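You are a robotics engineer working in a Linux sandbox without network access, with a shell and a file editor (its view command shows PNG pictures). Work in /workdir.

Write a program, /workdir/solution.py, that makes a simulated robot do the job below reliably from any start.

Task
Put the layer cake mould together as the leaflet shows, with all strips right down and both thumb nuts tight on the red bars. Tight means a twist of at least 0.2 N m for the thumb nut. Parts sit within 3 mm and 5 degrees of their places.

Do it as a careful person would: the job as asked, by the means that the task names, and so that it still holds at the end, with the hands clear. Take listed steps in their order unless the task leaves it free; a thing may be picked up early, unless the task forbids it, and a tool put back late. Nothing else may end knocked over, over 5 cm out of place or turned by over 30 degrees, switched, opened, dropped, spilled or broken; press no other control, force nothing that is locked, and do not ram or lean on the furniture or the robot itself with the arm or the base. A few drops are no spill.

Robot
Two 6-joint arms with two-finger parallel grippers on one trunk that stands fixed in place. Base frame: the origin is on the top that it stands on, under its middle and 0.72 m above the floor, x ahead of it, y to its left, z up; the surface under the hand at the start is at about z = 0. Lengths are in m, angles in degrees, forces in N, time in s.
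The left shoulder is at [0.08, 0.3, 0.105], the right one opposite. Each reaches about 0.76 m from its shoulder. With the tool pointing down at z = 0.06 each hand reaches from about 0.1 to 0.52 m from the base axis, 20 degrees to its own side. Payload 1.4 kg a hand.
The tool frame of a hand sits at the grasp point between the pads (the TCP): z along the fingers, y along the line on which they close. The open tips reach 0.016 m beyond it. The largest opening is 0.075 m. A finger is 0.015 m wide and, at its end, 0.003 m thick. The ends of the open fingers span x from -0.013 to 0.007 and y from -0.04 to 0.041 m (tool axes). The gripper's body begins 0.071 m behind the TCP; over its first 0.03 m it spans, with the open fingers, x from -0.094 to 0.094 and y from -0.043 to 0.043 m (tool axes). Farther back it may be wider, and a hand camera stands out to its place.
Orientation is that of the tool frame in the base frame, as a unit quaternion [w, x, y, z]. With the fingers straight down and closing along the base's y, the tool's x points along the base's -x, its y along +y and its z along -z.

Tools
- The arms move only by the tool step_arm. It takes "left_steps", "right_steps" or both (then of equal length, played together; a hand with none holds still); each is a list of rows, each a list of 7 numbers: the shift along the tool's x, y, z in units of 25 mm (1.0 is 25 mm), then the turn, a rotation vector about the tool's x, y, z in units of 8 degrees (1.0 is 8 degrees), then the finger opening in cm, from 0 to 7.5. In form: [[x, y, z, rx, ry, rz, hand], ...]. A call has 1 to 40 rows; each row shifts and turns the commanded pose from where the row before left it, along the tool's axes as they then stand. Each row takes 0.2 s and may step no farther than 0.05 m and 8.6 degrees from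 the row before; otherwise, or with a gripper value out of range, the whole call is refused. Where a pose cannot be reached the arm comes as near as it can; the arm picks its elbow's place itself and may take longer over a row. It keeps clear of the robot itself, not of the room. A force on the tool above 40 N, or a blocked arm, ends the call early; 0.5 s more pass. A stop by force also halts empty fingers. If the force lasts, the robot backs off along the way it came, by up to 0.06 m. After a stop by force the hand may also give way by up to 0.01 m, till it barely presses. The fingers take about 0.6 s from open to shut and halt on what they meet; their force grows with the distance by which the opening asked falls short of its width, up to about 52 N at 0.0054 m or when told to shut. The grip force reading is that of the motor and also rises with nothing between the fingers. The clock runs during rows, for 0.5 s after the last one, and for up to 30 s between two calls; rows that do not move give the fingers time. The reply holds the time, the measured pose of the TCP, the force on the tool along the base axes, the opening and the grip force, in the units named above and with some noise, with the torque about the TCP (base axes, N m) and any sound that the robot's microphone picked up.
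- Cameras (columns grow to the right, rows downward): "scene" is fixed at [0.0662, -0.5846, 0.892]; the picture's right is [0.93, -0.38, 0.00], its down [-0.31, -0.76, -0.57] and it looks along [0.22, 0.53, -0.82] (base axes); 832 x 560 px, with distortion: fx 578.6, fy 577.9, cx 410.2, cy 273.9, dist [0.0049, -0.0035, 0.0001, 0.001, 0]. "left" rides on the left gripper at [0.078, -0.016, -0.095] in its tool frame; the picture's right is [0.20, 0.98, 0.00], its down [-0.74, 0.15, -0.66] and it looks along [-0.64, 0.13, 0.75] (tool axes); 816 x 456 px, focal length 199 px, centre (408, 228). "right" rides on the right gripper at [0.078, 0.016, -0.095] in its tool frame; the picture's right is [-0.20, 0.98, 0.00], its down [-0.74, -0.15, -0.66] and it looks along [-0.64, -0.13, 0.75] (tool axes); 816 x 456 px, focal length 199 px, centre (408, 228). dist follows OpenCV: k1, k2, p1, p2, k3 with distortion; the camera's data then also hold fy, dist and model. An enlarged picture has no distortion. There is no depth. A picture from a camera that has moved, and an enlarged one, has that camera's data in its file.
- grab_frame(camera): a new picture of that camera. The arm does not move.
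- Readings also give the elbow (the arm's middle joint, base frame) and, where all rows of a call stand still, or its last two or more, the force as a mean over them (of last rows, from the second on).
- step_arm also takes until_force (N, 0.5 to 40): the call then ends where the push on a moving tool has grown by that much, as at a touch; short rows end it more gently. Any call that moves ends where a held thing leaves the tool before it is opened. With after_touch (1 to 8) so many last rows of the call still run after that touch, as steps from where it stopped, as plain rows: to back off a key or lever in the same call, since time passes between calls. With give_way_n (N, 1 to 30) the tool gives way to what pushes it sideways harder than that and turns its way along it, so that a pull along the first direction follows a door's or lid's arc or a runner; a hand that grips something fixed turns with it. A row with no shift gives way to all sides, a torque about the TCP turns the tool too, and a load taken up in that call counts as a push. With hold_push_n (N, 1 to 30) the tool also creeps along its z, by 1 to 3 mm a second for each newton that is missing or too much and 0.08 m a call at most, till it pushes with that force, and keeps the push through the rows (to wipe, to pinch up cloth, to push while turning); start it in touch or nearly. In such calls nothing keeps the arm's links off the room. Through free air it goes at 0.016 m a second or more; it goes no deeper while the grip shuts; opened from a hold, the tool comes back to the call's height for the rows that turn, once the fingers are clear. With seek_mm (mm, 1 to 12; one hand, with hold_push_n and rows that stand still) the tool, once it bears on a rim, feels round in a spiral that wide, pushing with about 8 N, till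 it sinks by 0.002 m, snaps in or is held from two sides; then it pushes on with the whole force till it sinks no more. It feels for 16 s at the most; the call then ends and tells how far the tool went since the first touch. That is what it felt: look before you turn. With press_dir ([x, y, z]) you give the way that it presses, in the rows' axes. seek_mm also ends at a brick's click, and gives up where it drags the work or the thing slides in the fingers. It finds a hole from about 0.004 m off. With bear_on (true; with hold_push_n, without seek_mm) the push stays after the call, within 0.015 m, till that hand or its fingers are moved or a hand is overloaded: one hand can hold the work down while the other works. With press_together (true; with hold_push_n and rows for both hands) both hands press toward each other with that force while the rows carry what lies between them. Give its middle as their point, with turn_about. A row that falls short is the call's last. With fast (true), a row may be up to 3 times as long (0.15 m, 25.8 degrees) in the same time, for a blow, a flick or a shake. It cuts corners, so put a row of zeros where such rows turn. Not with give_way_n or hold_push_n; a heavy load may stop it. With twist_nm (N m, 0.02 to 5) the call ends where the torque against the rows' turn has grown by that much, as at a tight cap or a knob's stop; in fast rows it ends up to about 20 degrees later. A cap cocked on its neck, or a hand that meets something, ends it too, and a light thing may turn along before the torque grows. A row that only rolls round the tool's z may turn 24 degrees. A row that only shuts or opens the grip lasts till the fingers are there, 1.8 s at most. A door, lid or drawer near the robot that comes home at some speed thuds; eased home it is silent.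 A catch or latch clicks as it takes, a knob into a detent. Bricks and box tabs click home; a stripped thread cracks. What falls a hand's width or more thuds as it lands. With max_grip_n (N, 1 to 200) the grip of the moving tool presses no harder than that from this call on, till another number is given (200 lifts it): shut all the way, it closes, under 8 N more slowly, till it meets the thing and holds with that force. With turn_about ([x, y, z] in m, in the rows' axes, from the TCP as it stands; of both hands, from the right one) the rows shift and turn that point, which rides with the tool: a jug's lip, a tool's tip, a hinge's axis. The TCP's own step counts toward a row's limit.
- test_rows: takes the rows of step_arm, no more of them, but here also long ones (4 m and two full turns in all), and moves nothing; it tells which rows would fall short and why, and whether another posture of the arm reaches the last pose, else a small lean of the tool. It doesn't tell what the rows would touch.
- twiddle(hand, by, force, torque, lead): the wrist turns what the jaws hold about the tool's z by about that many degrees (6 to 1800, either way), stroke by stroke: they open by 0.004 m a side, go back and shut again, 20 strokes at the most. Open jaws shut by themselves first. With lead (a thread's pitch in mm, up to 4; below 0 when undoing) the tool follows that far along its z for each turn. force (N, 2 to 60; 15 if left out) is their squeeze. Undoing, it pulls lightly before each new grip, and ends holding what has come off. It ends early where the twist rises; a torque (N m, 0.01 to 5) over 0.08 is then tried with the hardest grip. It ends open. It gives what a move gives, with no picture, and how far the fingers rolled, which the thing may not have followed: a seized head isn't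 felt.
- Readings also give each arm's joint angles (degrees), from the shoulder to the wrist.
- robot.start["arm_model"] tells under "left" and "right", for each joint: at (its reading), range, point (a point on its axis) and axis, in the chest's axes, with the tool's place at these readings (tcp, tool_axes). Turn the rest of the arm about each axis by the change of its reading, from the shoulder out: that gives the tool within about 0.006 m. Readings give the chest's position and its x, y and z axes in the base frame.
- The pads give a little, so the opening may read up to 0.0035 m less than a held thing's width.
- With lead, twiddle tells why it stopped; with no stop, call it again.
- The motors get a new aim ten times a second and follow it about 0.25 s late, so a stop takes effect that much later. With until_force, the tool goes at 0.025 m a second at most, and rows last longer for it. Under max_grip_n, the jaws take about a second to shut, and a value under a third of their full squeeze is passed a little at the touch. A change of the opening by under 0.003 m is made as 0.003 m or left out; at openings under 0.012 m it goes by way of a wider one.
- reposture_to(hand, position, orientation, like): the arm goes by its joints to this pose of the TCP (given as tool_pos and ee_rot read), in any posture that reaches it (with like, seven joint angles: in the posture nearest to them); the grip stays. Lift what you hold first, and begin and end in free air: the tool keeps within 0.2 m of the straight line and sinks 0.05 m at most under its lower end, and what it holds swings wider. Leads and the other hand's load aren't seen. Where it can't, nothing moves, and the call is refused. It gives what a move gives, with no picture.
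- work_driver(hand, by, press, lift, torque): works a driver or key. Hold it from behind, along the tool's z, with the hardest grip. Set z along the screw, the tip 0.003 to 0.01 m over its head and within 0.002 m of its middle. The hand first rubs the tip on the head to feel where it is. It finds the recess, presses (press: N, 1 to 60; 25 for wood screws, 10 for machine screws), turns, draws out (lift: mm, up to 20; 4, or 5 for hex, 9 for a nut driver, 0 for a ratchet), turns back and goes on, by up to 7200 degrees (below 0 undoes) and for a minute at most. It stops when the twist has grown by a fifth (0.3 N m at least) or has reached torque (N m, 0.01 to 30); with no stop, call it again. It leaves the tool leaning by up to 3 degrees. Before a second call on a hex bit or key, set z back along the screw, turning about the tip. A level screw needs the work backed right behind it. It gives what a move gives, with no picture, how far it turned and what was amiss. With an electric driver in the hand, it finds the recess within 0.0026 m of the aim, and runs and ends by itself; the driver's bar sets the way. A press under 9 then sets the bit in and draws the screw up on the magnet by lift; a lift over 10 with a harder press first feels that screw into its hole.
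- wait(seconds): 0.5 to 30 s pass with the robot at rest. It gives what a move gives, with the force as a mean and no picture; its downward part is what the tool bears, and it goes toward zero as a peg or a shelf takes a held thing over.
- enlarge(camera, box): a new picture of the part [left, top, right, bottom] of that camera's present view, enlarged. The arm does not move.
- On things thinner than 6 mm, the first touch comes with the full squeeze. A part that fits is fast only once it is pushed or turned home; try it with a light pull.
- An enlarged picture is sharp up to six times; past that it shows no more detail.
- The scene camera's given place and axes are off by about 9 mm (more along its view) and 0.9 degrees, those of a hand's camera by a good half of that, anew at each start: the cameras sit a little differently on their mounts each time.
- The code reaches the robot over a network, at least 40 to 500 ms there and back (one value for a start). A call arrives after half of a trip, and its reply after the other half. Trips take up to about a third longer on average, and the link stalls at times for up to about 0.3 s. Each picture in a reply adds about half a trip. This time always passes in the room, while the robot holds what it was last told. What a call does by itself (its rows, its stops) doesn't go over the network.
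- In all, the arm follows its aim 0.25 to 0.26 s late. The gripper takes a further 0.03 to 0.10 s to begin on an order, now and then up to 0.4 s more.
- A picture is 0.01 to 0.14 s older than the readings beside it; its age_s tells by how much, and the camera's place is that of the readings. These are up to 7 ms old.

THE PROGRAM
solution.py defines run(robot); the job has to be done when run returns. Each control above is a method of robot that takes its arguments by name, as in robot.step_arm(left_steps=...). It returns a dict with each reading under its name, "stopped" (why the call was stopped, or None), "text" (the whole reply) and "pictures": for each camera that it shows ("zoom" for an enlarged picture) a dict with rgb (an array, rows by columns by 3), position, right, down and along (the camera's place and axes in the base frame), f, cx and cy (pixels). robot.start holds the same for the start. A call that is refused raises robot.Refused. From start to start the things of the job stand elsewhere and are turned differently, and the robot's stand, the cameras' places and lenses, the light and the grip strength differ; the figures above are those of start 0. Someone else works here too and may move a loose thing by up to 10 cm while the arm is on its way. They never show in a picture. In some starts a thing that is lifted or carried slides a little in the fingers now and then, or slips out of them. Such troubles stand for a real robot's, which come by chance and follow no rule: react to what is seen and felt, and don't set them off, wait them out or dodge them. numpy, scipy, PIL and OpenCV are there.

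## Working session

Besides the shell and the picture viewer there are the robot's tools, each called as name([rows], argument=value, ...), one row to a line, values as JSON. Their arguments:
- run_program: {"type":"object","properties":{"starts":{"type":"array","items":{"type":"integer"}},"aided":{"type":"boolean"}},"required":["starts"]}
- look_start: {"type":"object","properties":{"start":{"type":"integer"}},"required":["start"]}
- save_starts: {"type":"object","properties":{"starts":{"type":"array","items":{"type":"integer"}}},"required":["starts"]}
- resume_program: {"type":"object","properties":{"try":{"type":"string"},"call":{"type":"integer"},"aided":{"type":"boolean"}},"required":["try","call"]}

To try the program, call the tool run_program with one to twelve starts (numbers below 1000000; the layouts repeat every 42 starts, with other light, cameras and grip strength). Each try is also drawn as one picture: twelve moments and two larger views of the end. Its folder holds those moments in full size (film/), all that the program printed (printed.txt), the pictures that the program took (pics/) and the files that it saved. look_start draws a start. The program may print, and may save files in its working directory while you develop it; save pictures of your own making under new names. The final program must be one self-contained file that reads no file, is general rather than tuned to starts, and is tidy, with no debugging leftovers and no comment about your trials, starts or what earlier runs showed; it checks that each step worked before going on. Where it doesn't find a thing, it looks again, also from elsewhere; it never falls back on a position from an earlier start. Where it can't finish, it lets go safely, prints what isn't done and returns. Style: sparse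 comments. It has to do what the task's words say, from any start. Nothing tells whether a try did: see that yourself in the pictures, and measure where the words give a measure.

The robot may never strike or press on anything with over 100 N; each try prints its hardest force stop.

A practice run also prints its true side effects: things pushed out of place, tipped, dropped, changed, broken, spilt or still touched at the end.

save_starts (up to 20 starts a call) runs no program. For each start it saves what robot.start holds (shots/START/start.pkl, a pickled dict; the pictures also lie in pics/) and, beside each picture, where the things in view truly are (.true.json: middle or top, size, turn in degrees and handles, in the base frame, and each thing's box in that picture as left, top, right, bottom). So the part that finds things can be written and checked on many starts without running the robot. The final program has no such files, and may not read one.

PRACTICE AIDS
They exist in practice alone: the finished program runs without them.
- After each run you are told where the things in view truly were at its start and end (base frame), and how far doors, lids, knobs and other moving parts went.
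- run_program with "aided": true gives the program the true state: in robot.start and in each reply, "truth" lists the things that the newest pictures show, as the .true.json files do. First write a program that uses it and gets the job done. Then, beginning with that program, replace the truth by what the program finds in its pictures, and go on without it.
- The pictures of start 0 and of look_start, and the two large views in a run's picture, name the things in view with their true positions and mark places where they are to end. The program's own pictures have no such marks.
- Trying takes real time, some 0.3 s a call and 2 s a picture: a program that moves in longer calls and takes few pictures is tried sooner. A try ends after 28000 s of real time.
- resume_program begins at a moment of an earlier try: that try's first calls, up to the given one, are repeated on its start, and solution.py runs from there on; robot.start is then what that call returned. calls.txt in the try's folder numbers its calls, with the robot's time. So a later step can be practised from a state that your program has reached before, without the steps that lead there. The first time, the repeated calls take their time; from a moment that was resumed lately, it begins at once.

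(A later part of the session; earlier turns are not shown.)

```bash
cd /workdir/dev; ls -la . parts; wc -l parts/*; cat build.sh; cat ed.py; cat parts/a_geometry.py parts/b_shapes.py parts/c_belief.py
```

```text
.:
total 120
drwxr-xr-x 4 agent agent  4096 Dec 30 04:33 .
drwxr-xr-x 8 agent agent  4096 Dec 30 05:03 ..
drwxr-xr-x 2 agent agent  4096 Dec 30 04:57 __pycache__
-rw-r--r-- 1 agent agent  4926 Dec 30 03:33 base.py
-rwxr-xr-x 1 agent agent    52 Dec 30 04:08 build.sh
-rw-r--r-- 1 agent agent 67508 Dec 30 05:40 core.py
-rw-r--r-- 1 agent agent   402 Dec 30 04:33 ed.py
-rw-r--r-- 1 agent agent  6955 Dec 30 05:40 harness.py
drwxr-xr-x 2 agent agent  4096 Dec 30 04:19 parts
-rw-r--r-- 1 agent agent 10225 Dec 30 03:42 vis.py

parts:
total 80
drwxr-xr-x 2 agent agent  4096 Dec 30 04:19 .
drwxr-xr-x 4 agent agent  4096 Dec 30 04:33 ..
-rw-r--r-- 1 agent agent  2240 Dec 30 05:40 a_geometry.py
-rw-r--r-- 1 agent agent  7024 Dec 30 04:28 b_shapes.py
-rw-r--r-- 1 agent agent  3263 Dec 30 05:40 c_belief.py
-rw-r--r-- 1 agent agent 11635 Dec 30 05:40 d_vision.py
-rw-r--r-- 1 agent agent 12044 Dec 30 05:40 e_arm.py
-rw-r--r-- 1 agent agent  8030 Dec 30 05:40 f_bench.py
-rw-r--r-- 1 agent agent 11409 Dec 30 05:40 g_plan.py
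-rw-r--r-- 1 agent agent 11863 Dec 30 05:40 h_job.py
   81 parts/a_geometry.py
  167 parts/b_shapes.py
   95 parts/c_belief.py
  220 parts/d_vision.py
  245 parts/e_arm.py
  153 parts/f_bench.py
  220 parts/g_plan.py
  271 parts/h_job.py
 1452 total
#!/bin/sh
cd /workdir/dev; cat parts/*.py > core.py
def sub(f,a,b,n=1):
    f='/workdir/dev/parts/'+f
    import glob; f=glob.glob(f+'*')[0]
    s=open(f).read(); assert a in s,(f,a); assert n==0 or s.count(a)==n,(f,a,s.count(a)); open(f,'w').write(s.replace(a,b))
def between(f,a,b,new):
    import glob; f=glob.glob('/workdir/dev/parts/'+f+'*')[0]
    s=open(f).read(); i=s.index(a); j=s.index(b,i) if b else len(s); open(f,'w').write(s[:i]+new+s[j:])
"""Puts the layer cake mould together: long strips, cross strips, clamp bars, thumb nuts.

One Kalman filter holds the errors of the arms, the cameras and the things. Each picture
updates it by fitting the edges of the things' shapes. Lengths are in mm and angles in
radians, except in calls to the robot.
"""
from typing import NamedTuple

import cv2
import numpy as np
from numpy.linalg import inv, norm, solve
from scipy.optimize import linear_sum_assignment
from scipy.spatial.transform import Rotation

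DEG = np.pi / 180
TABLE, PALE, WOOD, BRASS, GREEN, RED, DARK, OTHER = range(8)


class Trouble(Exception):
    """A step did not work."""


# Geometry

def rotation(vector):
    vector = np.array(vector, float)
    matrices = Rotation.from_rotvec(vector.reshape(-1, 3)).as_matrix()
    return matrices.reshape(vector.shape + (3,))


def rotvec(matrix):
    vectors = Rotation.from_matrix(matrix.reshape(-1, 3, 3)).as_rotvec()
    return vectors.reshape(matrix.shape[:-1])


def pose(place=(0, 0, 0), axes=np.eye(3)):
    T = np.zeros(np.broadcast_shapes(np.shape(place)[:-1], axes.shape[:-2]) + (4, 4))
    T[..., :3, :3], T[..., :3, 3], T[..., 3, 3] = axes, place, 1
    return T


def upright(x=0, y=0, z=0, yaw=0):
    x, y, z, yaw = np.broadcast_arrays(x, y, z, yaw)
    return pose(np.stack([x, y, z], -1), rotation(yaw[..., None] * (0, 0, 1)))


def twist(x):
    return pose(x[..., :3], rotation(x[..., 3:]))


def untwist(T):
    return np.concatenate([T[..., :3, 3], rotvec(T[..., :3, :3])], -1)


def mapped(T, points):
    return points @ T[..., :3, :3].swapaxes(-1, -2) + T[..., None, :3, 3]


def adjoint(T):
    R = T[:3, :3]
    return np.block([[R, np.cross(T[:3, 3], R.T).T], [0 * R, R]])


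def spread(*mm_and_degrees):
    return np.array(mm_and_degrees) * np.repeat([1, DEG], 3)


def grid(*axes):
    return np.stack(np.meshgrid(*axes, indexing="ij"), -1).reshape(-1, len(axes)).astype(float)


def circle(radius, z, count):
    angle = np.arange(count) * 2 * np.pi / count
    return np.c_[radius * np.cos(angle), radius * np.sin(angle), np.full(count, z)]


def border(x, y, z, count=12):
    along = np.linspace(-1, 1, count)
    return np.vstack([grid(x * along, (-y, y), z), grid((-x, x), y * along, z)])


# Shapes

class Shape:
    """Edges to fit, boxes that hide and block, and patches whose colours tell the thing."""

    def __init__(self, name, height, *colours):
        self.name, self.height, self.colours = name, height, colours
        self.points, self.tangents = np.zeros((2, 0, 3))
        self.boxes = np.zeros((0, 2, 3))
        self.rods, self.patches = [], []

    def edge(self, a, b, step=3.0):
        a, run = np.array(a, float), np.subtract(b, a)
        count = max(1, round(norm(run) / step))
        shares = np.arange(1, count + 1)[:, None] / (count + 1)
        self.points = np.vstack([self.points, a + shares * run])
        self.tangents = np.vstack([self.tangents, np.tile(run / norm(run), (count, 1))])

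    def rim(self, x0, x1, y0, y1, z, end_step=3.0):
        for x, y in ((x0, y0), (x1, y1)):
            self.edge((x0, y, z), (x1, y, z))
            self.edge((x, y0, z), (x, y1, z), end_step)

    def ring(self, radius, z, count):
        self.points = np.vstack([self.points, circle(radius, z, count)])
        self.tangents = np.vstack([self.tangents, np.cross((0, 0, 1), circle(1, 0, count))])

    def box(self, x0, x1, y0, y1, z0, z1):
        self.boxes = np.concatenate([self.boxes, [[(x0, y0, z0), (x1, y1, z1)]]])

    def patch(self, points, worth):
        self.patches.append((points, np.array([worth.get(c, 0.0) for c in range(OTHER + 1)])))

    def on_table(self, inside, around, others=None):
        self.patch(inside, {TABLE: -2, **dict.fromkeys(self.colours, 1), **(others or {})})
        self.patch(around, {TABLE: 1, **dict.fromkeys(self.colours, -2)})

    def edges_from(self, eye):
        """All edge points and tangents, with the outlines of the rods as seen from eye."""
        points, tangents = [self.points], [self.tangents]
        for x, radius, z0, z1 in self.rods:
            dx, dy = eye[0] - x, eye[1]
            if np.hypot(dx, dy) > 2 * radius:
                opening = np.arccos(radius / np.hypot(dx, dy))
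                for angle in np.arctan2(dy, dx) + np.array([opening, -opening]):
                    points.append(grid(x + radius * np.cos(angle), radius * np.sin(angle),
                                       np.arange(z0, z1, 2)))
                    tangents.append(0 * points[-1] + (0, 0, 1))
        return np.vstack(points), np.vstack(tangents)


GROOVES, NOTCHES, STUDS = (-67.5, -22.5, 22.5, 67.5), (-56, 0, 56), (-88, 88)
LONG_SLOTS, CROSS_SLOTS = (-60, -20, 20, 60), (-40, 0, 40)
SLOT_FLOOR, RACK_TOP, GROOVE_FLOOR, DECK, STUD_TOP = 9, 21, 9, 13, 77


def plate_shape():
    shape = Shape("base plate", DECK, PALE)
    shape.rim(-115, 115, -90, 90, DECK)
    shape.box(-115, 115, -90, 90, 3, DECK)
    for y in GROOVES:
        shape.rim(-104.5, 104.5, y - 4.3, y + 4.3, DECK, 1.5)
    for x in STUDS:
        shape.rods.append((x, 4, DECK + 3, STUD_TOP - 3))
        shape.box(x - 2.7, x + 2.7, -2.7, 2.7, DECK, STUD_TOP)
    shape.on_table(np.vstack([border(110, 85, DECK), border(60, 45, DECK, 6)]),
                   border(123, 98, 7, 16), {WOOD: -2})
    return shape


def rack_shape(name, x, y, strips, strangers):
    shape = Shape(name, RACK_TOP, WOOD, BRASS)
    shape.rim(-x, x, -y, y, RACK_TOP)
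    shape.box(-x, x, -y, y, 0, RACK_TOP)
    for corner in grid((-x, x), (-y, y)):
        shape.edge((*corner, 2), (*corner, RACK_TOP))
    shape.on_table(np.vstack([border(x - 5, y - 5, RACK_TOP), border(x / 2, y / 2, RACK_TOP, 6)]),
                   border(x + 10, y + 10, 10, 16), {strips: 0.7, strangers: -2})
    return shape


def long_strip_shape():
    shape = Shape("long strip", 44, PALE)
    shape.box(-102, 102, -2.5, 2.5, 0, 24)
    for a, b in np.reshape([-102, *np.add.outer(NOTCHES, (-3, 3)).flat, 102], (-1, 2)):
        shape.box(a, b, -2.5, 2.5, 24, 42)
        shape.box(a + 2, b - 2, -2.5, 2.5, 42, 44)
        for x, y in ((a, -2.5), (b, 2.5)):
            shape.edge((a + 2, y, 44), (b - 2, y, 44))
            shape.edge((x, -2.5, 42), (x, 2.5, 42), 1.5)
        for x, y in grid((a, b), (-2.5, 2.5)):
            shape.edge((x, y, 0 if abs(x) == 102 else 24), (x, y, 42), 2)
    for y in (-2.5, 2.5):
        shape.edge((-102, y, 0), (102, y, 0))
    return shape


def cross_strip_shape():
    shape = Shape("cross strip", 40, GREEN)
    shape.box(-83, 83, -2.5, 2.5, 20, 40)
    shape.rim(-83, 83, -2.5, 2.5, 40, 1)
    for a, b in np.reshape([-83, *np.add.outer(GROOVES, (-3, 3)).flat, 83], (-1, 2)):
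        shape.box(a, b, -2.5, 2.5, 0, 20)
        for y in (-2.5, 2.5):
            shape.edge((a + 2, y, 0), (b - 2, y, 0))
        for x, y in grid((a, b), (-2.5, 2.5)):
            shape.edge((x, y, 2), (x, y, 40 if abs(x) == 83 else 20), 2)
    return shape


def bar_shape():
    shape = Shape("clamp bar", 16, RED)
    shape.rim(-80, 80, -11, 11, 16, 1.5)
    shape.ring(4.6, 16, 20)
    shape.box(-80, 80, -11, 11, 6, 16)
    for side in (-1, 1):
        shape.box(*sorted((side * 70.5, side * 80)), -11, 11, 0, 6)
        shape.edge((-70, side * 11, 6), (70, side * 11, 6))
        shape.edge((side * 80, -11, 0), (side * 80, 11, 0), 2)
    for corner in grid((-80, 80), (-11, 11)):
        shape.edge((*corner, 0), (*corner, 16), 2)
    shape.on_table(border(77, 8, 13), border(88, 19, 10))
    return shape


def nut_shape():
    shape = Shape("thumb nut", 16, BRASS, WOOD)
    shape.ring(14.5, 15.5, 48)
    shape.ring(4.1, 16, 24)
    shape.ring(14.5, 5, 48)
    shape.rods.append((0, 14.7, 6, 15))
    for x, y in ((10, 10), (13.4, 5), (5, 13.4)):
        shape.box(-x, x, -y, y, 5, 15.4)
    shape.on_table(np.vstack([circle(12, 13, 16), circle(12, 8, 8)]), circle(24, 10, 24))
    return shape


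def leaflet_shape():
    """Its origin is the middle of its front foot, and it leans back along x."""
    shape = Shape("leaflet", 0, PALE)
    for z in range(0, 265, 53):
        shape.box(z / 2, 193, -210, 210, z, z + 53)
    sheet = grid(0, np.linspace(-200, 200, 16), (8, 40, 120, 250))
    sheet[:, 0] = sheet[:, 2] / 2
    shape.on_table(sheet, np.vstack([grid((-10, -25), np.linspace(-200, 200, 16), 0),
                                     grid((10, 40, 70), (-260, -230, 230, 260), 0)]))
    return shape


def finger_shape(side):
    shape = Shape("finger", 0, DARK)
    corners = FINGER * (1, side, 1)
    for a, b, step in ((0, 1, 4), (1, 2, 3), (3, 4, 1), (4, 5, 3), (5, 6, 3)):
        shape.edge(corners[a], corners[b], step)
    return shape


# A finger's corners in the tool frame, with y counted outward from its pad.
FINGER = np.array([(-51.5, 2.2, -36.8), (-6.9, -0.4, 13), (4, 0.2, 15.5), (6, -0.2, 13.6),
                   (6, 2.5, 14.5), (5.9, 7.4, -12.6), (5.9, 18.5, -39), (4.7, 24.7, -60),
                   (6.3, 2.9, -53.5), (2, 26, -67), (-55, 3, -60), (-50, 22, -60)])
PLATE, BAR, NUT, LEAFLET = plate_shape(), bar_shape(), nut_shape(), leaflet_shape()
LONG, CROSS = long_strip_shape(), cross_strip_shape()
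LONG_RACK = rack_shape("long strip holder", 113, 77, PALE, GREEN)
CROSS_RACK = rack_shape("cross strip holder", 94, 57, GREEN, PALE)


# Belief

class Belief:
    """The joint covariance of the errors of all frames."""

    def __init__(self):
        self.frames, self.cov = [], np.zeros((0, 0))

    def save(self):
        return self.cov.copy(), [frame.value for frame in self.frames]

    def restore(self, saved):
        self.cov = saved[0].copy()
        for frame, value in zip(self.frames, saved[1]):
            frame.value = value

    def shift(self, errors):
        for frame in self.frames:
            frame.nudge(errors[frame.span])

    def measure(self, H, errors, sigmas):
        """Takes in that H times the state's error was found to be errors."""
        gain = solve(H @ self.cov @ H.T + np.diag(np.square(sigmas)), H @ self.cov).T
        self.shift(gain @ errors)
        self.cov = self.cov - gain @ H @ self.cov
        self.cov = (self.cov + self.cov.T) / 2


class Frame:
    """An uncertain pose within a parent frame, or within the world."""

    def __init__(self, belief, value, sigmas, parent=None):
        self.belief, self.value, self.parent = belief, value, parent
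        self.span = slice(len(belief.cov), len(belief.cov) + len(sigmas))
        belief.frames.append(self)
        belief.cov = np.pad(belief.cov, (0, len(sigmas)))
        self.loosen(sigmas)

    def world(self):
        return self.parent.world() @ self.value if self.parent else self.value

    def seen_from(self, other):
        return inv(other.world()) @ self.world()

    def freedoms(self):
        return adjoint(self.world())

    def jacobian(self):
        J = self.parent.jacobian() if self.parent else np.zeros((6, len(self.belief.cov)))
        J[:, self.span] = self.freedoms()
        return J

    def jacobian_from(self, other):
        """How the state's errors move this frame against the other, in this frame's axes."""
        return adjoint(inv(self.world())) @ (self.jacobian() - (other.jacobian() if other else 0))

    def doubt_from(self, other):
        H = self.jacobian_from(other)
        return H @ self.belief.cov @ H.T

    def nudge(self, errors):
        if errors.any():
            self.value = self.value @ twist(errors)

    def loosen(self, sigmas):
        self.belief.cov[self.span, self.span] += np.diag(np.square(sigmas))

    def reset(self, value, sigmas, keep=0.0):
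        self.value = value
        self.belief.cov[self.span] *= keep
        self.belief.cov[:, self.span] *= keep
        self.loosen(sigmas * np.sqrt(1 - keep ** 2))

    def attach(self, parent):
        change = np.eye(len(self.belief.cov))
        change[self.span] = self.jacobian_from(parent)
        self.belief.cov = change @ self.belief.cov @ change.T
        self.value, self.parent = self.seen_from(parent) if parent else self.world(), parent


class Body(Frame):
    """A thing; its value is None while its place is unknown."""

    def __init__(self, belief, shape, value=None, sigmas=np.zeros(6), parent=None):
        super().__init__(belief, value, sigmas, parent)
        self.shape, self.last = shape, upright(300)

    def forget(self):
        self.last, self.parent = self.world(), None
        self.reset(None, np.zeros(6))

    def known(self):
        return self.value is not None and (not isinstance(self.parent, Body) or self.parent.known())
```

```bash
cd /workdir/dev; cat parts/d_vision.py
```

```text
# Vision

def camera_pose(picture):
    axes = np.array([picture["right"], picture["down"], picture["along"]]).T
    return pose(1000 * np.array(picture["position"]), rotation(rotvec(axes)))


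def log_colours(rgb):
    logs = np.log(cv2.GaussianBlur(rgb.astype(np.float32), (0, 0), 0.7) + 6)
    return logs[..., 0] - logs[..., 1], logs[..., 2] - logs[..., 1], logs.mean(2)


def table_tone(rgb):
    """The colour of the blue table top, by which a camera's cast is taken out."""
    red, blue, light = log_colours(rgb)
    tone, least = np.array([-0.25, 0.13, np.log(110)]), 0.1
    for _ in range(3):
        table = (blue - red > least) & (blue > -0.05) & (light > np.log(45))
        if table.mean() > 0.02:
            tone = np.array([np.median(channel[table]) for channel in (red, blue, light)])
            least = tone[1] - tone[0] - 0.1
    return tone


class Camera(Frame):
    def __init__(self, belief, name, picture, value, sigmas, parent=None):
        super().__init__(belief, value, sigmas, parent)
        self.name, self.nominal, self.tone = name, value, table_tone(picture["rgb"])


class View:
    """A picture without distortion, with a colour label for each pixel."""

    def __init__(self, camera, picture):
        self.camera, self.f = camera, float(picture["f"])
        self.centre = np.array([picture["cx"], picture["cy"]]) - 0.5
        rgb = np.ascontiguousarray(picture["rgb"])
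        if "dist" in picture:
            lens, ideal = (np.c_[np.diag([self.f, fy, 0])[:, :2], [*self.centre, 1]]
                           for fy in (picture["fy"], self.f))
            rgb = cv2.undistort(rgb, lens, np.array(picture["dist"], float), None, ideal)
        self.image = rgb.astype(np.float32)
        self.size = np.array(rgb.shape[1::-1])
        self.hidden = np.zeros(rgb.shape[:2], np.uint8)
        red, blue, light = (channel - tone for channel, tone in zip(log_colours(rgb), camera.tone))
        red, blue = red - 0.27, blue + 0.14
        rules = {RED: (red > 0.55) & (blue > -1.2 * red),
                 GREEN: (red < -0.22) & (blue < -0.25),
                 BRASS: (red > 0) & (blue < -1.3),
                 WOOD: (red > 0.05) & (blue < -0.4),
                 DARK: (light < -1.5) | ((light < -0.62) & (blue - red < 0.2)
                                         & (abs(red) < 0.25) & (blue > -0.4)),
                 TABLE: (blue - red > 0.17) & (blue > -0.08),
                 PALE: (abs(red) < 0.2) & (blue > -0.35) & (blue < 0.15)}
        self.label = np.select(list(rules.values()), list(rules), OTHER).astype(np.uint8)

    def pixels(self, points):
        return points[..., :2] / np.maximum(points[..., 2:], 1e-3) * self.f + self.centre

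    def lookup(self, layer, pixels, outside):
        index = np.rint(np.clip(pixels, -1, self.size)).astype(int) + 1
        return np.pad(layer, 1, constant_values=outside)[index[..., 1], index[..., 0]]

    def hide(self, points):
        """Masks the convex hull of these points of the world."""
        local = mapped(inv(self.camera.world()), points)
        if local[:, 2].min() > 5:
            hull = cv2.convexHull(np.rint(self.pixels(local)).astype(np.int32))
            for layer, mark in ((self.hidden, 1), (self.label, OTHER)):
                cv2.fillConvexPoly(layer, hull, mark)
                cv2.polylines(layer, [hull], True, mark, 1 + round(self.f / 70))

    def likeness(self, shape, poses):
        """How well the colours fit the shape at each of these poses; 2 is perfect."""
        local = inv(self.camera.world()) @ poses
        return sum(worth[self.lookup(self.label, self.pixels(mapped(local, points)), OTHER)].mean(-1)
                   for points, worth in shape.patches)

    def best_match(self, shape, start, cov, rng):
        """The likeliest twist of the pose start within cov, by the cross-entropy method."""
        mean, least, prior = np.zeros(6), 0.002 * cov, inv(cov + 1e-12 * np.eye(6))
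        for _ in range(9):
            trials = rng.multivariate_normal(mean, cov, 500, method="eigh")
            scores = self.likeness(shape, start @ twist(trials))
            scores -= 0.004 * (trials @ prior * trials).sum(1)
            best = trials[np.argsort(-scores)[:40]]
            cov = (best - mean).T @ (best - mean) / len(best) + least
            mean = best.mean(0)
        return mean

    def candidates(self, shape, rng):
        """The best poses for a shape anywhere on the table, with their likeness."""
        rows, columns = np.nonzero(np.isin(self.label, shape.colours))
        eye = self.camera.world()
        rays = np.c_[(np.c_[columns, rows] - self.centre) / self.f, 1 + 0 * rows] @ eye[:3, :3].T
        x, y, _ = (eye[:3, 3] + rays * (shape.height - eye[2, 3]) / np.minimum(rays[:, 2:], -1e-6)).T
        near = (x > 50) & (x < 750) & (abs(y) < 650)
        cells = np.unique(np.rint(np.c_[x, y][near] / 5), axis=0) * 5
        if not len(cells):
            return []
        x, y = cells[rng.integers(len(cells), size=min(6000, 30 * len(cells)))].T
        poses = upright(x, y, 0, rng.uniform(-np.pi, np.pi, len(x)))
        scores, found = self.likeness(shape, poses), []
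        while len(found) < 5 and scores.max() > 0.3:
            start = poses[scores.argmax()]
            scores[norm(poses[:, :3, 3] - start[:3, 3], axis=1) < 30] = 0
            cov = np.diag(spread(15, 15, 0, 0, 0, 15) ** 2)
            best = start @ twist(self.best_match(shape, start, cov, rng))
            found.append((self.likeness(shape, best), best))
        return sorted(found, key=lambda pair: -pair[0])


def occluded(eye, points, solids):
    hidden = np.zeros(len(points), bool)
    for shape, place in solids:
        local = mapped(inv(place), np.vstack([eye, points]))
        rays = (local[1:] - local[0])[:, None] + 1e-9
        faces = (shape.boxes + [[0.05], [-0.05]] - local[0]).swapaxes(0, 1)[:, None] / rays
        enter, leave = faces.min(0).max(2), faces.max(0).min(2)
        hidden |= ((enter < leave) & (enter < 1) & (leave > 0)).any(1)
    return hidden


class Outline:
    """The edge points of a body that a view should show, and the edges found near them."""

    def __init__(self, view, body, solids):
        self.view, self.body = view, body
        T = body.seen_from(view.camera)
        points, tangents = body.shape.edges_from(inv(T)[:3, 3])
        local = mapped(T, points)
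        pixels = view.pixels(local)
        shown = (view.lookup(view.hidden, pixels, 1) == 0) & (local[:, 2] > 20)
        shown &= ((pixels > 3) & (pixels < view.size - 4)).all(1)
        shown &= norm(np.cross(local, tangents @ T[:3, :3].T), axis=1) > 0.12 * norm(local, axis=1)
        shown[shown] = ~occluded(view.camera.world()[:3, 3], mapped(body.world(), points[shown]), solids)
        self.points, self.tangents = points[shown], tangents[shown]
        self.jacobian = body.jacobian_from(view.camera)

    def search(self, reach):
        view, T = self.view, self.body.seen_from(self.view.camera)
        self.pixels = view.pixels(mapped(T, self.points))
        along = view.pixels(mapped(T, self.points + 0.1 * self.tangents)) - self.pixels
        along = (along / norm(along, axis=1, keepdims=True))[:, None]
        self.normals = along[..., ::-1] * (-1, 1)
        steps = np.arange(-np.ceil(reach) - 2, np.ceil(reach) + 2.1, 0.5)
        line = self.pixels[:, None] + steps[:, None] * self.normals
        profile = sum(cv2.remap(view.image, (line + side * along).astype(np.float32), None,
                                cv2.INTER_LINEAR, borderMode=cv2.BORDER_REPLICATE)
                      for side in (-1.2, 0, 1.2)) / 3
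        slope = norm(profile[:, 3:] - profile[:, :-3], axis=2)
        light = norm(profile[:, 4:-1] + profile[:, 1:-4], axis=2) / 2
        before, peak, after = slope[:, :-2], slope[:, 1:-1], slope[:, 2:]
        bend = np.minimum(before - 2 * peak + after, -1e-6)
        self.offsets = steps[2:-3] + 0.25 + 0.25 * np.clip((before - after) / bend, -1, 1)
        self.strength = (peak > before) * (peak >= after) * np.clip((peak - 5) / (0.3 * light + 15), 0, 1)
        spots = self.pixels[:, None] + self.offsets[..., None] * self.normals
        sides = view.lookup(view.label, np.array([spots - 2 * self.normals, spots + 2 * self.normals]), OTHER)
        self.strength *= np.where(np.isin(sides, self.body.shape.colours).any(0), 1, 0.15)
        self.strength *= view.lookup(view.hidden, spots, 1) == 0

    def pull(self, sigma):
        """Information matrix and gradient for the body's pose; also weighs each point."""
        T = self.body.seen_from(self.view.camera)
        local, normals = mapped(T, self.points), self.normals[:, 0]
        gaps = self.offsets - ((self.view.pixels(local) - self.pixels) * normals).sum(1)[:, None]
        shares = self.strength * np.exp(-0.5 * (gaps / sigma) ** 2)
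        total = shares.sum(1) + 1e-9
        self.weights = total / (total + 0.12)
        slopes = np.c_[normals, -(normals * local[:, :2]).sum(1) / local[:, 2]]
        slopes = slopes * self.view.f / local[:, 2:] @ T[:3, :3]
        J = np.c_[slopes, np.cross(self.points, slopes)]
        weighted = J.T * self.weights / (3 * sigma ** 2)
        information, gradient = weighted @ J, weighted @ ((shares * gaps).sum(1) / total)
        damping = np.eye(6) + information * spread(0.12, 0.12, 0.12, 0.05, 0.05, 0.03) ** 2
        return solve(damping, information), solve(damping, gradient)


class Fit:
    """How well edges were met, and how unlikely the change was that it took (chi squared)."""

    def __init__(self, outlines, surprise):
        self.outlines, self.surprise = {outline.body: outline for outline in outlines}, surprise

    def support(self, body, parts=()):
        """The share of the edges that were met, lengthwise or crosswise, whichever is less."""
        outlines = [self.outlines[part] for part in (body, *parts) if part in self.outlines]
        if not outlines:
            return 0.0
        weights = np.concatenate([outline.weights for outline in outlines])
        runs = np.vstack([outline.tangents @ outline.body.seen_from(body)[:3, :3].T for outline in outlines])
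        return min(weights[across].mean() for across in (abs(runs[:, :2]) < 0.8).T if across.sum() >= 7)


def fit_edges(view, bodies, solids, blur):
    """Updates the belief so that the bodies' edges meet the view's; blur is the doubt in pixels."""
    belief, finest = view.camera.belief, 0.7
    prior, errors = belief.save(), np.zeros(len(belief.cov))
    sigmas = np.geomspace(blur, finest, max(2, int(np.log(blur / finest) / 0.4) + 2))
    for level, sigma in enumerate(sigmas):
        if level in (0, len(sigmas) - 2):
            places = [(body.shape, body.world()) for body in solids]
            outlines = [Outline(view, body, places) for body in bodies]
            outlines = [outline for outline in outlines if len(outline.points) >= 15]
        for outline in outlines:
            outline.search(2.5 * sigma)
        for _ in range(4):
            information, gradient = np.zeros_like(belief.cov), np.zeros_like(errors)
            for outline in outlines:
                own_information, own_gradient = outline.pull(sigma)
                information += outline.jacobian.T @ own_information @ outline.jacobian
                gradient += outline.jacobian.T @ own_gradient
            cov = solve(np.eye(len(errors)) + prior[0] @ information, prior[0])
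            errors += 1.3 * (cov @ (gradient + information @ errors) - errors)
            belief.restore(prior)
            belief.shift(errors)
    belief.cov = (cov + cov.T) / 2
    return Fit(outlines, errors @ gradient)
```

```bash
cd /workdir/dev; cat parts/e_arm.py
```

```text
# Arms

JOINTS = [0, 1, 3, 4, 5, 6]
FRICTION = np.array([0.25, 0.65, 0.6, 0.35, 0.4, 0.33]) * DEG   # lag at which a joint moves
PLAY = spread(0.4, 0.4, 0.25, 0.06, 0.06, 0.08)                 # what the arm's model leaves over
PARKED = np.array([-30, -25, 113, 75, 90, 0]) * DEG
ROW = np.array([25, 25, 25, 8 * DEG, 8 * DEG, 8 * DEG])
# Spheres (x, y, z, radius) that fill the gripper's body and camera, in the tool frame.
GRIPPER = np.array([(-44, 0, -120, 48), (-70, 22, -95, 24), (-70, -22, -95, 24), (-20, 28, -93, 24),
                    (-20, -28, -93, 24), (30, 0, -125, 25), (72, 0, -110, 30)], float)


class Linkage(Frame):
    """An arm's joints; its value holds their offsets and their droop under gravity."""

    def __init__(self, belief, start, side):
        model = start["arm_model"][side]
        points = 1000 * np.array(model["point"])[JOINTS]
        self.stand = pose(1000 * np.array(start["chest position"]) + points[0])
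        sigmas = np.array([3, 2, 2, 3, 1.5, 3.5, 0, 0.5, 0.6, 1.5, 0.5, 0]) * DEG
        super().__init__(belief, np.zeros(12), sigmas, Frame(belief, self.stand, spread(4, 4, 3, 0.9, 0.9, 0)))
        self.points, self.axes = points - points[0], np.array(model["axis"])[JOINTS]
        self.axes /= norm(self.axes, axis=1, keepdims=True)
        self.screws = np.zeros((6, 4, 4))
        self.screws[:, :3, :3] = np.cross(np.eye(3), self.axes[:, None])
        self.screws[:, :3, 3] = np.cross(self.points, self.axes)
        self.zero = np.array(model["at"])[JOINTS] * DEG
        self.q = self.zero.copy()
        self.tip = pose(1000 * np.array(model["tcp"]) - points[0],
                        rotation(rotvec(np.array(model["tool_axes"]).T)))
        self.low, self.high = (np.array(model["range"])[JOINTS] + (5, -5)).T * DEG
        self.low[2] = 38 * DEG   # near a straight elbow the readings mislead

    def chain(self, q, base):
        """The tool's pose, the joints' axes and the joints' points."""
        angles = (q - self.zero)[..., None, None]
        links = np.eye(4) + np.sin(angles) * self.screws + (1 - np.cos(angles)) * (self.screws @ self.screws)
        for i in range(6):
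            base = links[..., i, :, :] = base @ links[..., i, :, :]
        axes = (links[..., :3, :3] @ self.axes[..., None])[..., 0]
        return base @ self.tip, axes, mapped(links, self.points[:, None])[..., 0, :]

    def as_read(self, q):
        return self.chain(q, self.stand)

    def levers(self, q):
        tool, axes, points = self.as_read(q)
        return np.cross(axes, points - mapped(tool, GRIPPER[:1, :3]))[..., 2] / 250

    def as_built(self, q):
        return self.chain(q + self.value[:6] + self.value[6:] * self.levers(q), self.parent.world())

    def world(self):
        key = (self.q.tobytes(), self.value.tobytes(), self.parent.value.tobytes())
        if getattr(self, "memo", [None])[0] != key:
            self.memo = key, self.as_built(self.q)[0]
        return self.memo[1]

    def freedoms(self):
        _, axes, points = self.as_built(self.q)
        J = np.c_[np.cross(points, axes), axes].T
        return np.c_[J, J * self.levers(self.q)]

    def nudge(self, errors):
        self.value = self.value + errors

    def inverse(self, goals, q, chain, lever=150.0, slack=0.0):
        """Joint angles nearest to the goals, and the miss; lever weighs turns against shifts."""
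        q = np.array(np.broadcast_to(q, goals.shape[:-2] + (6,)))
        low, high = self.low - slack, self.high + slack
        for _ in range(25):
            tool, axes, points = chain(q)
            miss = np.concatenate([goals[..., :3, 3] - tool[..., :3, 3],
                                   lever * rotvec(goals[..., :3, :3] @ inv(tool[..., :3, :3]))], -1)
            J = np.concatenate([np.cross(axes, tool[..., None, :3, 3] - points), lever * axes], -1)
            for _ in range(2):
                step = solve(J @ J.swapaxes(-1, -2) + 4 * np.eye(6), J @ miss[..., None])[..., 0]
                J = J * ~((q <= low) & (step < 0) | (q >= high) & (step > 0))[..., None]
            if abs(step).max() < 1e-5:
                break
            q = np.clip(q + step / np.maximum(1, abs(step).max(-1, keepdims=True) / 0.4), low, high)
        return q, norm(miss, axis=-1)

    def guess(self, goals):
        """A posture from which the inverse finds the goals with the elbow up."""
        reach = goals[..., :3, 3] - self.stand[:3, 3]
        q = np.zeros(goals.shape[:-2] + (6,)) + np.array([0, 25, 75, 75, 90, 0]) * DEG
        q[..., 0] = np.arctan2(reach[..., 1], reach[..., 0]) * np.sign(self.axes[0, 2])
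        tool, axes, _ = self.as_read(q)
        now, then = tool[..., :3, 1], goals[..., :3, 1]
        q[..., 5] = np.arctan2((np.cross(now, then) * axes[..., 5, :]).sum(-1), (now * then).sum(-1))
        return np.clip(q, self.low, self.high)


class Hand:
    """Moves one arm. The command runs ahead of the joints by their sag and their friction."""

    def __init__(self, robot, belief, side):
        self.robot, self.side = robot, side
        self.arm = Linkage(belief, robot.start, side)
        self.tool = Frame(belief, np.eye(4), PLAY, self.arm)
        picture = robot.start["pictures"][side]
        mount = inv(self.arm.stand @ self.arm.tip) @ camera_pose(picture)
        self.camera = Camera(belief, side, picture, mount, spread(4, 3.5, 5, 0.3, 0.3, 0.3), self.tool)
        self.fingers = [Body(belief, finger_shape(sign), pose((0, 37.5 * sign, 0)), parent=self.tool)
                        for sign in (-1, 1)]
        self.held, self.opening, self.calibrated = None, 75.0, False
        self.command, self.sag = self.arm.q.copy(), np.zeros(6)
        self.read(robot.start)

    def read(self, reply):
        self.gap = 1000 * reply[self.side + "_finger_gap"]
        self.force = np.array(reply[self.side + "_ft_force"])
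        # The tool's place is read more finely than the angles.
        q = np.array(reply[self.side + "_joint angles"])[JOINTS] * DEG
        tool, axes, points = self.arm.as_read(q)
        J = np.cross(axes, tool[:3, 3] - points)
        miss = 1000 * np.array(reply[self.side + "_tool_pos"]) - tool[:3, 3]
        self.arrive(q + J @ solve(J.T @ J + 2e4 * np.eye(3), miss))

    def arrive(self, q):
        way = abs(q - self.arm.q).max()
        keep = np.exp(-np.sqrt(way / (5 * DEG)))
        self.tool.reset(twist(keep * untwist(self.tool.value)), PLAY, keep)
        self.arm.loosen(np.repeat([0.02 * DEG * np.sqrt(way), 0], 6))
        self.arm.q = q

    def poses(self, q):
        return self.arm.as_built(q)[0] @ self.tool.value

    def angles(self, goals, q=None, **options):
        q = self.arm.guess(goals) if q is None else q
        return self.arm.inverse(goals @ inv(self.tool.value), q, self.arm.as_built, **options)

    def finger_points(self, opening):
        return [(FINGER + (0, opening / 2, 0)) * (1, side, 1) for side in (-1, 1)]

    def spheres(self, q):
        """Centres and radii of spheres that fill the arm and the gripper's body."""
        tool, _, points = self.arm.as_built(q)
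        shares = np.linspace(0, 1, 6)[:, None]
        links = [points[..., [i], :] * (1 - shares) + points[..., [i + 1], :] * shares for i in (1, 2)]
        links += [points[..., 4:, :], mapped(tool, GRIPPER[:, :3])]
        return np.concatenate(links, -2), np.r_[np.full(14, 42), GRIPPER[:, 3]]

    def call(self, control, **arguments):
        reply = getattr(self.robot, control)(**arguments)
        self.read(reply)
        if reply["stopped"]:
            self.command = self.arm.q + self.sag
        return reply["stopped"]

    def send(self, commands, opening=None, **options):
        """Plays commanded joint angles, one to a row; returns why it stopped, if it did."""
        self.opening = self.opening if opening is None else opening
        for first in range(0, len(commands), 40):
            batch = np.array([self.command, *commands[first:first + 40]])
            poses = self.arm.as_read(batch)[0]
            rows = np.insert(untwist(inv(poses[:-1]) @ poses[1:]) / ROW, 6, self.opening / 10, axis=1)
            self.command = batch[-1]
            stopped = self.call("step_arm", **{self.side + "_steps": rows.tolist()}, **options)
            if stopped:
                return stopped
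        return None

    def paced(self, commands, pace, turn=7.5):
        """The way through these commands, cut into rows of at most pace mm and turn degrees."""
        way = np.array([self.command, *commands])
        way = np.concatenate([np.linspace(a, b, 8) for a, b in zip(way, way[1:])])
        poses = self.arm.as_read(way)[0]
        steps = untwist(inv(poses[:-1]) @ poses[1:])
        rows = np.maximum(norm(steps[:, :3], axis=1) / pace, norm(steps[:, 3:], axis=1) / (turn * DEG))
        rows = np.r_[0, np.cumsum(rows + 1e-9)]
        marks = np.linspace(0, rows[-1], int(rows[-1]) + 2)[1:]
        return np.array([np.interp(marks, rows, joint) for joint in way.T]).T

    def leading(self, path):
        """The commands under which the joints keep to the path despite their friction."""
        q, lead, commands = self.arm.q, self.command - self.sag - self.arm.q, []
        lead = np.clip(lead, -FRICTION, FRICTION)
        for target in path:
            lead = np.clip(lead + FRICTION * (target - q) / (0.1 * DEG), -FRICTION, FRICTION)
            commands.append(target + self.sag + lead)
            q = target
        return commands

    def follow(self, path, pace=25.0, turn=7.5, free=True, **options):
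        stopped = self.send(self.paced(self.leading(path), pace, turn), fast=turn > 8, **options)
        if stopped and free:
            raise Trouble(f"the {self.side} arm was stopped: {stopped}")
        if free:
            self.learn(path[-1], 0.3)
        return stopped

    def learn(self, q, gain):
        self.sag += gain * np.clip(q - self.arm.q, -DEG, DEG)

    def straight(self, goal):
        """Joint angles along a straight line from here to the goal."""
        here = self.tool.world()
        way = untwist(inv(here) @ goal)
        shares = np.linspace(0, 1, 2 + int(norm(way[:3]) / 8 + norm(way[3:]) / (5 * DEG)))[1:, None]
        path, miss = self.angles(here @ twist(shares * way), self.arm.q, slack=2 * DEG)
        if miss.max() > 2:
            raise Trouble(f"the {self.side} arm can't reach")
        return path

    def swing(self, q):
        """Goes through free air by the joints. This also tells the robot's own command anew."""
        command = self.leading([q])[0]
        goal = self.arm.as_read(command)[0]
        try:
            stopped = self.call("reposture_to", hand=self.side, position=(goal[:3, 3] / 1000).tolist(),
                                orientation=Rotation.from_matrix(goal[:3, :3]).as_quat(scalar_first=True).tolist(),
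                                like=np.insert(command / DEG, 2, 0).tolist())
        except self.robot.Refused:
            self.follow([q])
            return
        if stopped:
            raise Trouble(f"the {self.side} arm was stopped: {stopped}")
        self.command = command

    def settle(self, goal, tolerance):
        """Brings the tool to rest on the goal by fading shakes that free the joints' friction."""
        q = self.straight(goal)[-1]
        shakes = np.outer(np.arange(8, 1, -1) / 4 * (-1) ** np.arange(7), FRICTION * (1, 1, -1, 1, 1, 1))
        for _ in range(5):
            miss = untwist(inv(self.poses(q)) @ self.tool.world())
            if norm(miss[:2]) + 0.3 * abs(miss[2]) + 50 * norm(miss[3:]) < tolerance:
                return
            stopped = self.send([*self.paced([q + self.sag], 10)[:-1], *(q + self.sag + shakes), q + self.sag])
            if stopped:
                raise Trouble(f"the {self.side} arm was stopped: {stopped}")
            self.sag += 0.7 * (q - self.arm.q)

    def holds(self, width):
        return abs(self.gap - width + 1.5) < 2.6

    def relax(self):
        self.send([self.arm.q + self.sag] * 2)

    def grip(self, opening):
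        self.send([self.command] * 2, opening)
```

```bash
cd /workdir/dev; cat parts/f_bench.py
```

```text
# Seeing

ON_TABLE = spread(15, 15, 0.2, 0.1, 0.1, 12)
IN_SLOT = spread(0.7, 0.3, 0.15, 1, 0.1, 0.15)


class Bench:
    """The robot and the things, as far as they are known."""

    def __init__(self, robot):
        self.robot, self.belief, self.rng = robot, Belief(), np.random.default_rng(0)
        self.hands = [Hand(robot, self.belief, side) for side in ("left", "right")]
        picture = robot.start["pictures"]["scene"]
        self.scene = Camera(self.belief, "scene", picture, camera_pose(picture), spread(8, 8, 12, 0.7, 0.7, 0.7))
        self.loose = [Body(self.belief, shape)
                      for shape in (PLATE, LONG_RACK, CROSS_RACK, BAR, BAR, NUT, NUT, LEAFLET)]
        self.plate, long_rack, cross_rack = self.loose[:3]
        self.bars, self.nuts, self.leaflet = self.loose[3:5], self.loose[5:7], self.loose[7]
        self.leaflet_likeness = 1.2
        self.longs, self.crosses = (
            [Body(self.belief, shape, upright(0, y, SLOT_FLOOR), IN_SLOT, rack) for y in slots]
            for shape, slots, rack in ((LONG, LONG_SLOTS, long_rack), (CROSS, CROSS_SLOTS, cross_rack)))
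        self.slots = {parts[0].shape: [Place(part.parent, part.value) for part in parts]
                      for parts in (self.longs, self.crosses)}
        self.places = {shape: [Place(self.plate, value) for value in values] for shape, values in (
            (LONG, upright(0, GROOVES, GROOVE_FLOOR)), (CROSS, upright(NOTCHES, 0, DECK, np.pi / 2)),
            (BAR, upright(STUDS, 0, 47, np.pi / 2)), (NUT, upright(STUDS, 0, 63)))}
        self.active = self.overview = None

    def bodies(self):
        return [body for body in self.loose + self.longs + self.crosses if body.known()]

    def view(self, camera, box=None, picture=None):
        if picture is None and box is None:
            picture = self.robot.grab_frame(camera=camera.name)["pictures"][camera.name]
        elif picture is None:
            picture = self.robot.enlarge(camera=camera.name, box=box)["pictures"]["zoom"]
        view = View(camera, picture)
        ball = np.vstack([circle(1, 0, 8), circle(0.7, 0.7, 6), circle(0.7, -0.7, 6)])
        for hand in self.hands:
            if camera is hand.camera:
                goal = camera_pose(picture) @ inv(camera.nominal)
                hand.arrive(hand.arm.inverse(goal, hand.arm.q, hand.arm.as_read, slack=30 * DEG)[0])
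                view.hide(mapped(hand.tool.world(), grid((-80, 5), (-62, 62), (-72, -100))))
            else:
                for centre, radius in zip(*hand.spheres(hand.arm.q)):
                    view.hide(centre + 0.9 * radius * ball)
        return view

    def hide_fingers(self, view):
        for hand in self.hands:
            for points in hand.finger_points(hand.gap):
                view.hide(mapped(hand.tool.world(), points))
        return view

    def blur(self, view, body):
        """By how many pixels the body may lie off its believed place in the view."""
        trials = self.rng.multivariate_normal(np.zeros(6), body.doubt_from(view.camera), 60, method="eigh")
        local = mapped(body.seen_from(view.camera) @ twist(trials), body.shape.boxes.mean(1))
        pixels = np.clip(view.pixels(local), -view.size, 2 * view.size)
        return norm(pixels.std(0), axis=1).max()

    def align(self, view, body):
        cov = 2 * body.doubt_from(view.camera)
        errors = view.best_match(body.shape, body.world(), cov, self.rng)
        self.belief.measure(body.jacobian_from(view.camera), errors, spread(2, 2, 2, 1, 1, 1))

    def parts_on(self, body):
        return [part for part in self.bodies() if part.parent is body]

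    def confirm(self, view, body, others=()):
        """Fits the body with what sits on it, and others. Gives the fit if the view bears it out."""
        saved, parts = self.belief.save(), self.parts_on(body)
        if body.parent is None and body.shape.patches and self.blur(view, body) > 5:
            self.align(view, body)
        fit = fit_edges(view, [body, *parts, *others], self.bodies(), np.clip(1.5 * self.blur(view, body), 2.5, 4))
        if fit.support(body, parts) > 0.5 and fit.surprise < 150:
            return fit
        self.belief.restore(saved)
        return None

    def refit(self, view, body, sigmas, tries=20):
        """Finds a part that has shifted on its parent by about sigmas, from several guesses."""
        body.loosen(sigmas)
        saved, best = self.belief.save(), (0.0, None)
        for guess in self.rng.normal(size=(tries, 6)) * sigmas * np.linspace(0, 1.3, tries)[:, None] ** 0.5:
            body.nudge(guess)
            fit = fit_edges(view, [body], self.bodies(), 3)
            if fit.support(body) > best[0]:
                best = fit.support(body), self.belief.save()
            self.belief.restore(saved)
        if best[0] > 0.55:
            self.belief.restore(best[1])
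        return best[0] > 0.55

    def search(self, view, body):
        """Looks for a body all over the view."""
        twins = [other.world()[:3, 3] for other in self.bodies() if other.shape is body.shape and other is not body]
        saved = self.belief.save()
        for likeness, place in view.candidates(body.shape, self.rng):
            if likeness > 1.2 and all(norm(place[:2, 3] - twin[:2]) > 22 for twin in twins):
                if place[:3, 0] @ body.last[:3, 0] < 0:
                    place = place @ upright(yaw=np.pi)
                body.reset(place, ON_TABLE)
                # Where it lies depends on where the camera really is.
                errors = body.doubt_from(view.camera).diagonal()[:2]
                body.loosen(np.r_[np.sqrt(errors), 0, 0, 0, 0])
                self.belief.measure(body.jacobian_from(view.camera)[:2], np.zeros(2), (10, 10))
                if self.confirm(view, body) and view.likeness(body.shape, body.world()) > 1:
                    return True
                self.belief.restore(saved)
        return False

    def find_leaflet(self, view):
        """The leaflet is only kept clear of, so the view in which it fits best is enough."""
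        for likeness, place in view.candidates(LEAFLET, self.rng):
            facing = place[:2, 0] @ place[:2, 3]
            if facing > 350 and likeness > self.leaflet_likeness:
                self.leaflet.value, self.leaflet_likeness = place, likeness

    def shown(self, view, body):
        """The share of the body that the view should show."""
        local = mapped(body.seen_from(view.camera), body.shape.patches[0][0])
        return (view.lookup(view.hidden, view.pixels(local), 1) == 0).mean()

    def scan(self, view):
        """Checks the things that are known and looks for the others."""
        things = [body for body in self.loose if body.parent is None and body is not self.leaflet]
        for body in things:
            if body.known() and self.shown(view, body) > 0.5 and not self.confirm(view, body):
                if view.likeness(body.shape, body.world()) < 0:
                    body.forget()
        for body in things:
            if not body.known():
                self.search(view, body)
        self.find_leaflet(view)

    def fit_fingers(self, hand):
        """Finds how the camera sits on the hand from where it sees the open fingers."""
        view, saved, results = self.view(hand.camera), self.belief.save(), []
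        for shift in ((0, 0, 0), (0, 7, 0), (0, -7, 0), (5, 0, 5), (-5, 0, -5)):
            hand.camera.value = pose(shift) @ hand.camera.value
            outlines = fit_edges(view, hand.fingers, [], 8).outlines.values()
            results.append((sum(outline.weights.mean() for outline in outlines) / 2, self.belief.save()))
            self.belief.restore(saved)
        support, saved = max(results, key=lambda result: result[0])
        if support > 0.55:
            self.belief.restore(saved)
            fit_edges(self.view(hand.camera, [306, 150, 510, 264]), hand.fingers, [], 3)
            hand.camera.loosen(spread(0.2, 0.2, 0.2, 0.05, 0.05, 0.05))
        return support > 0.55
```

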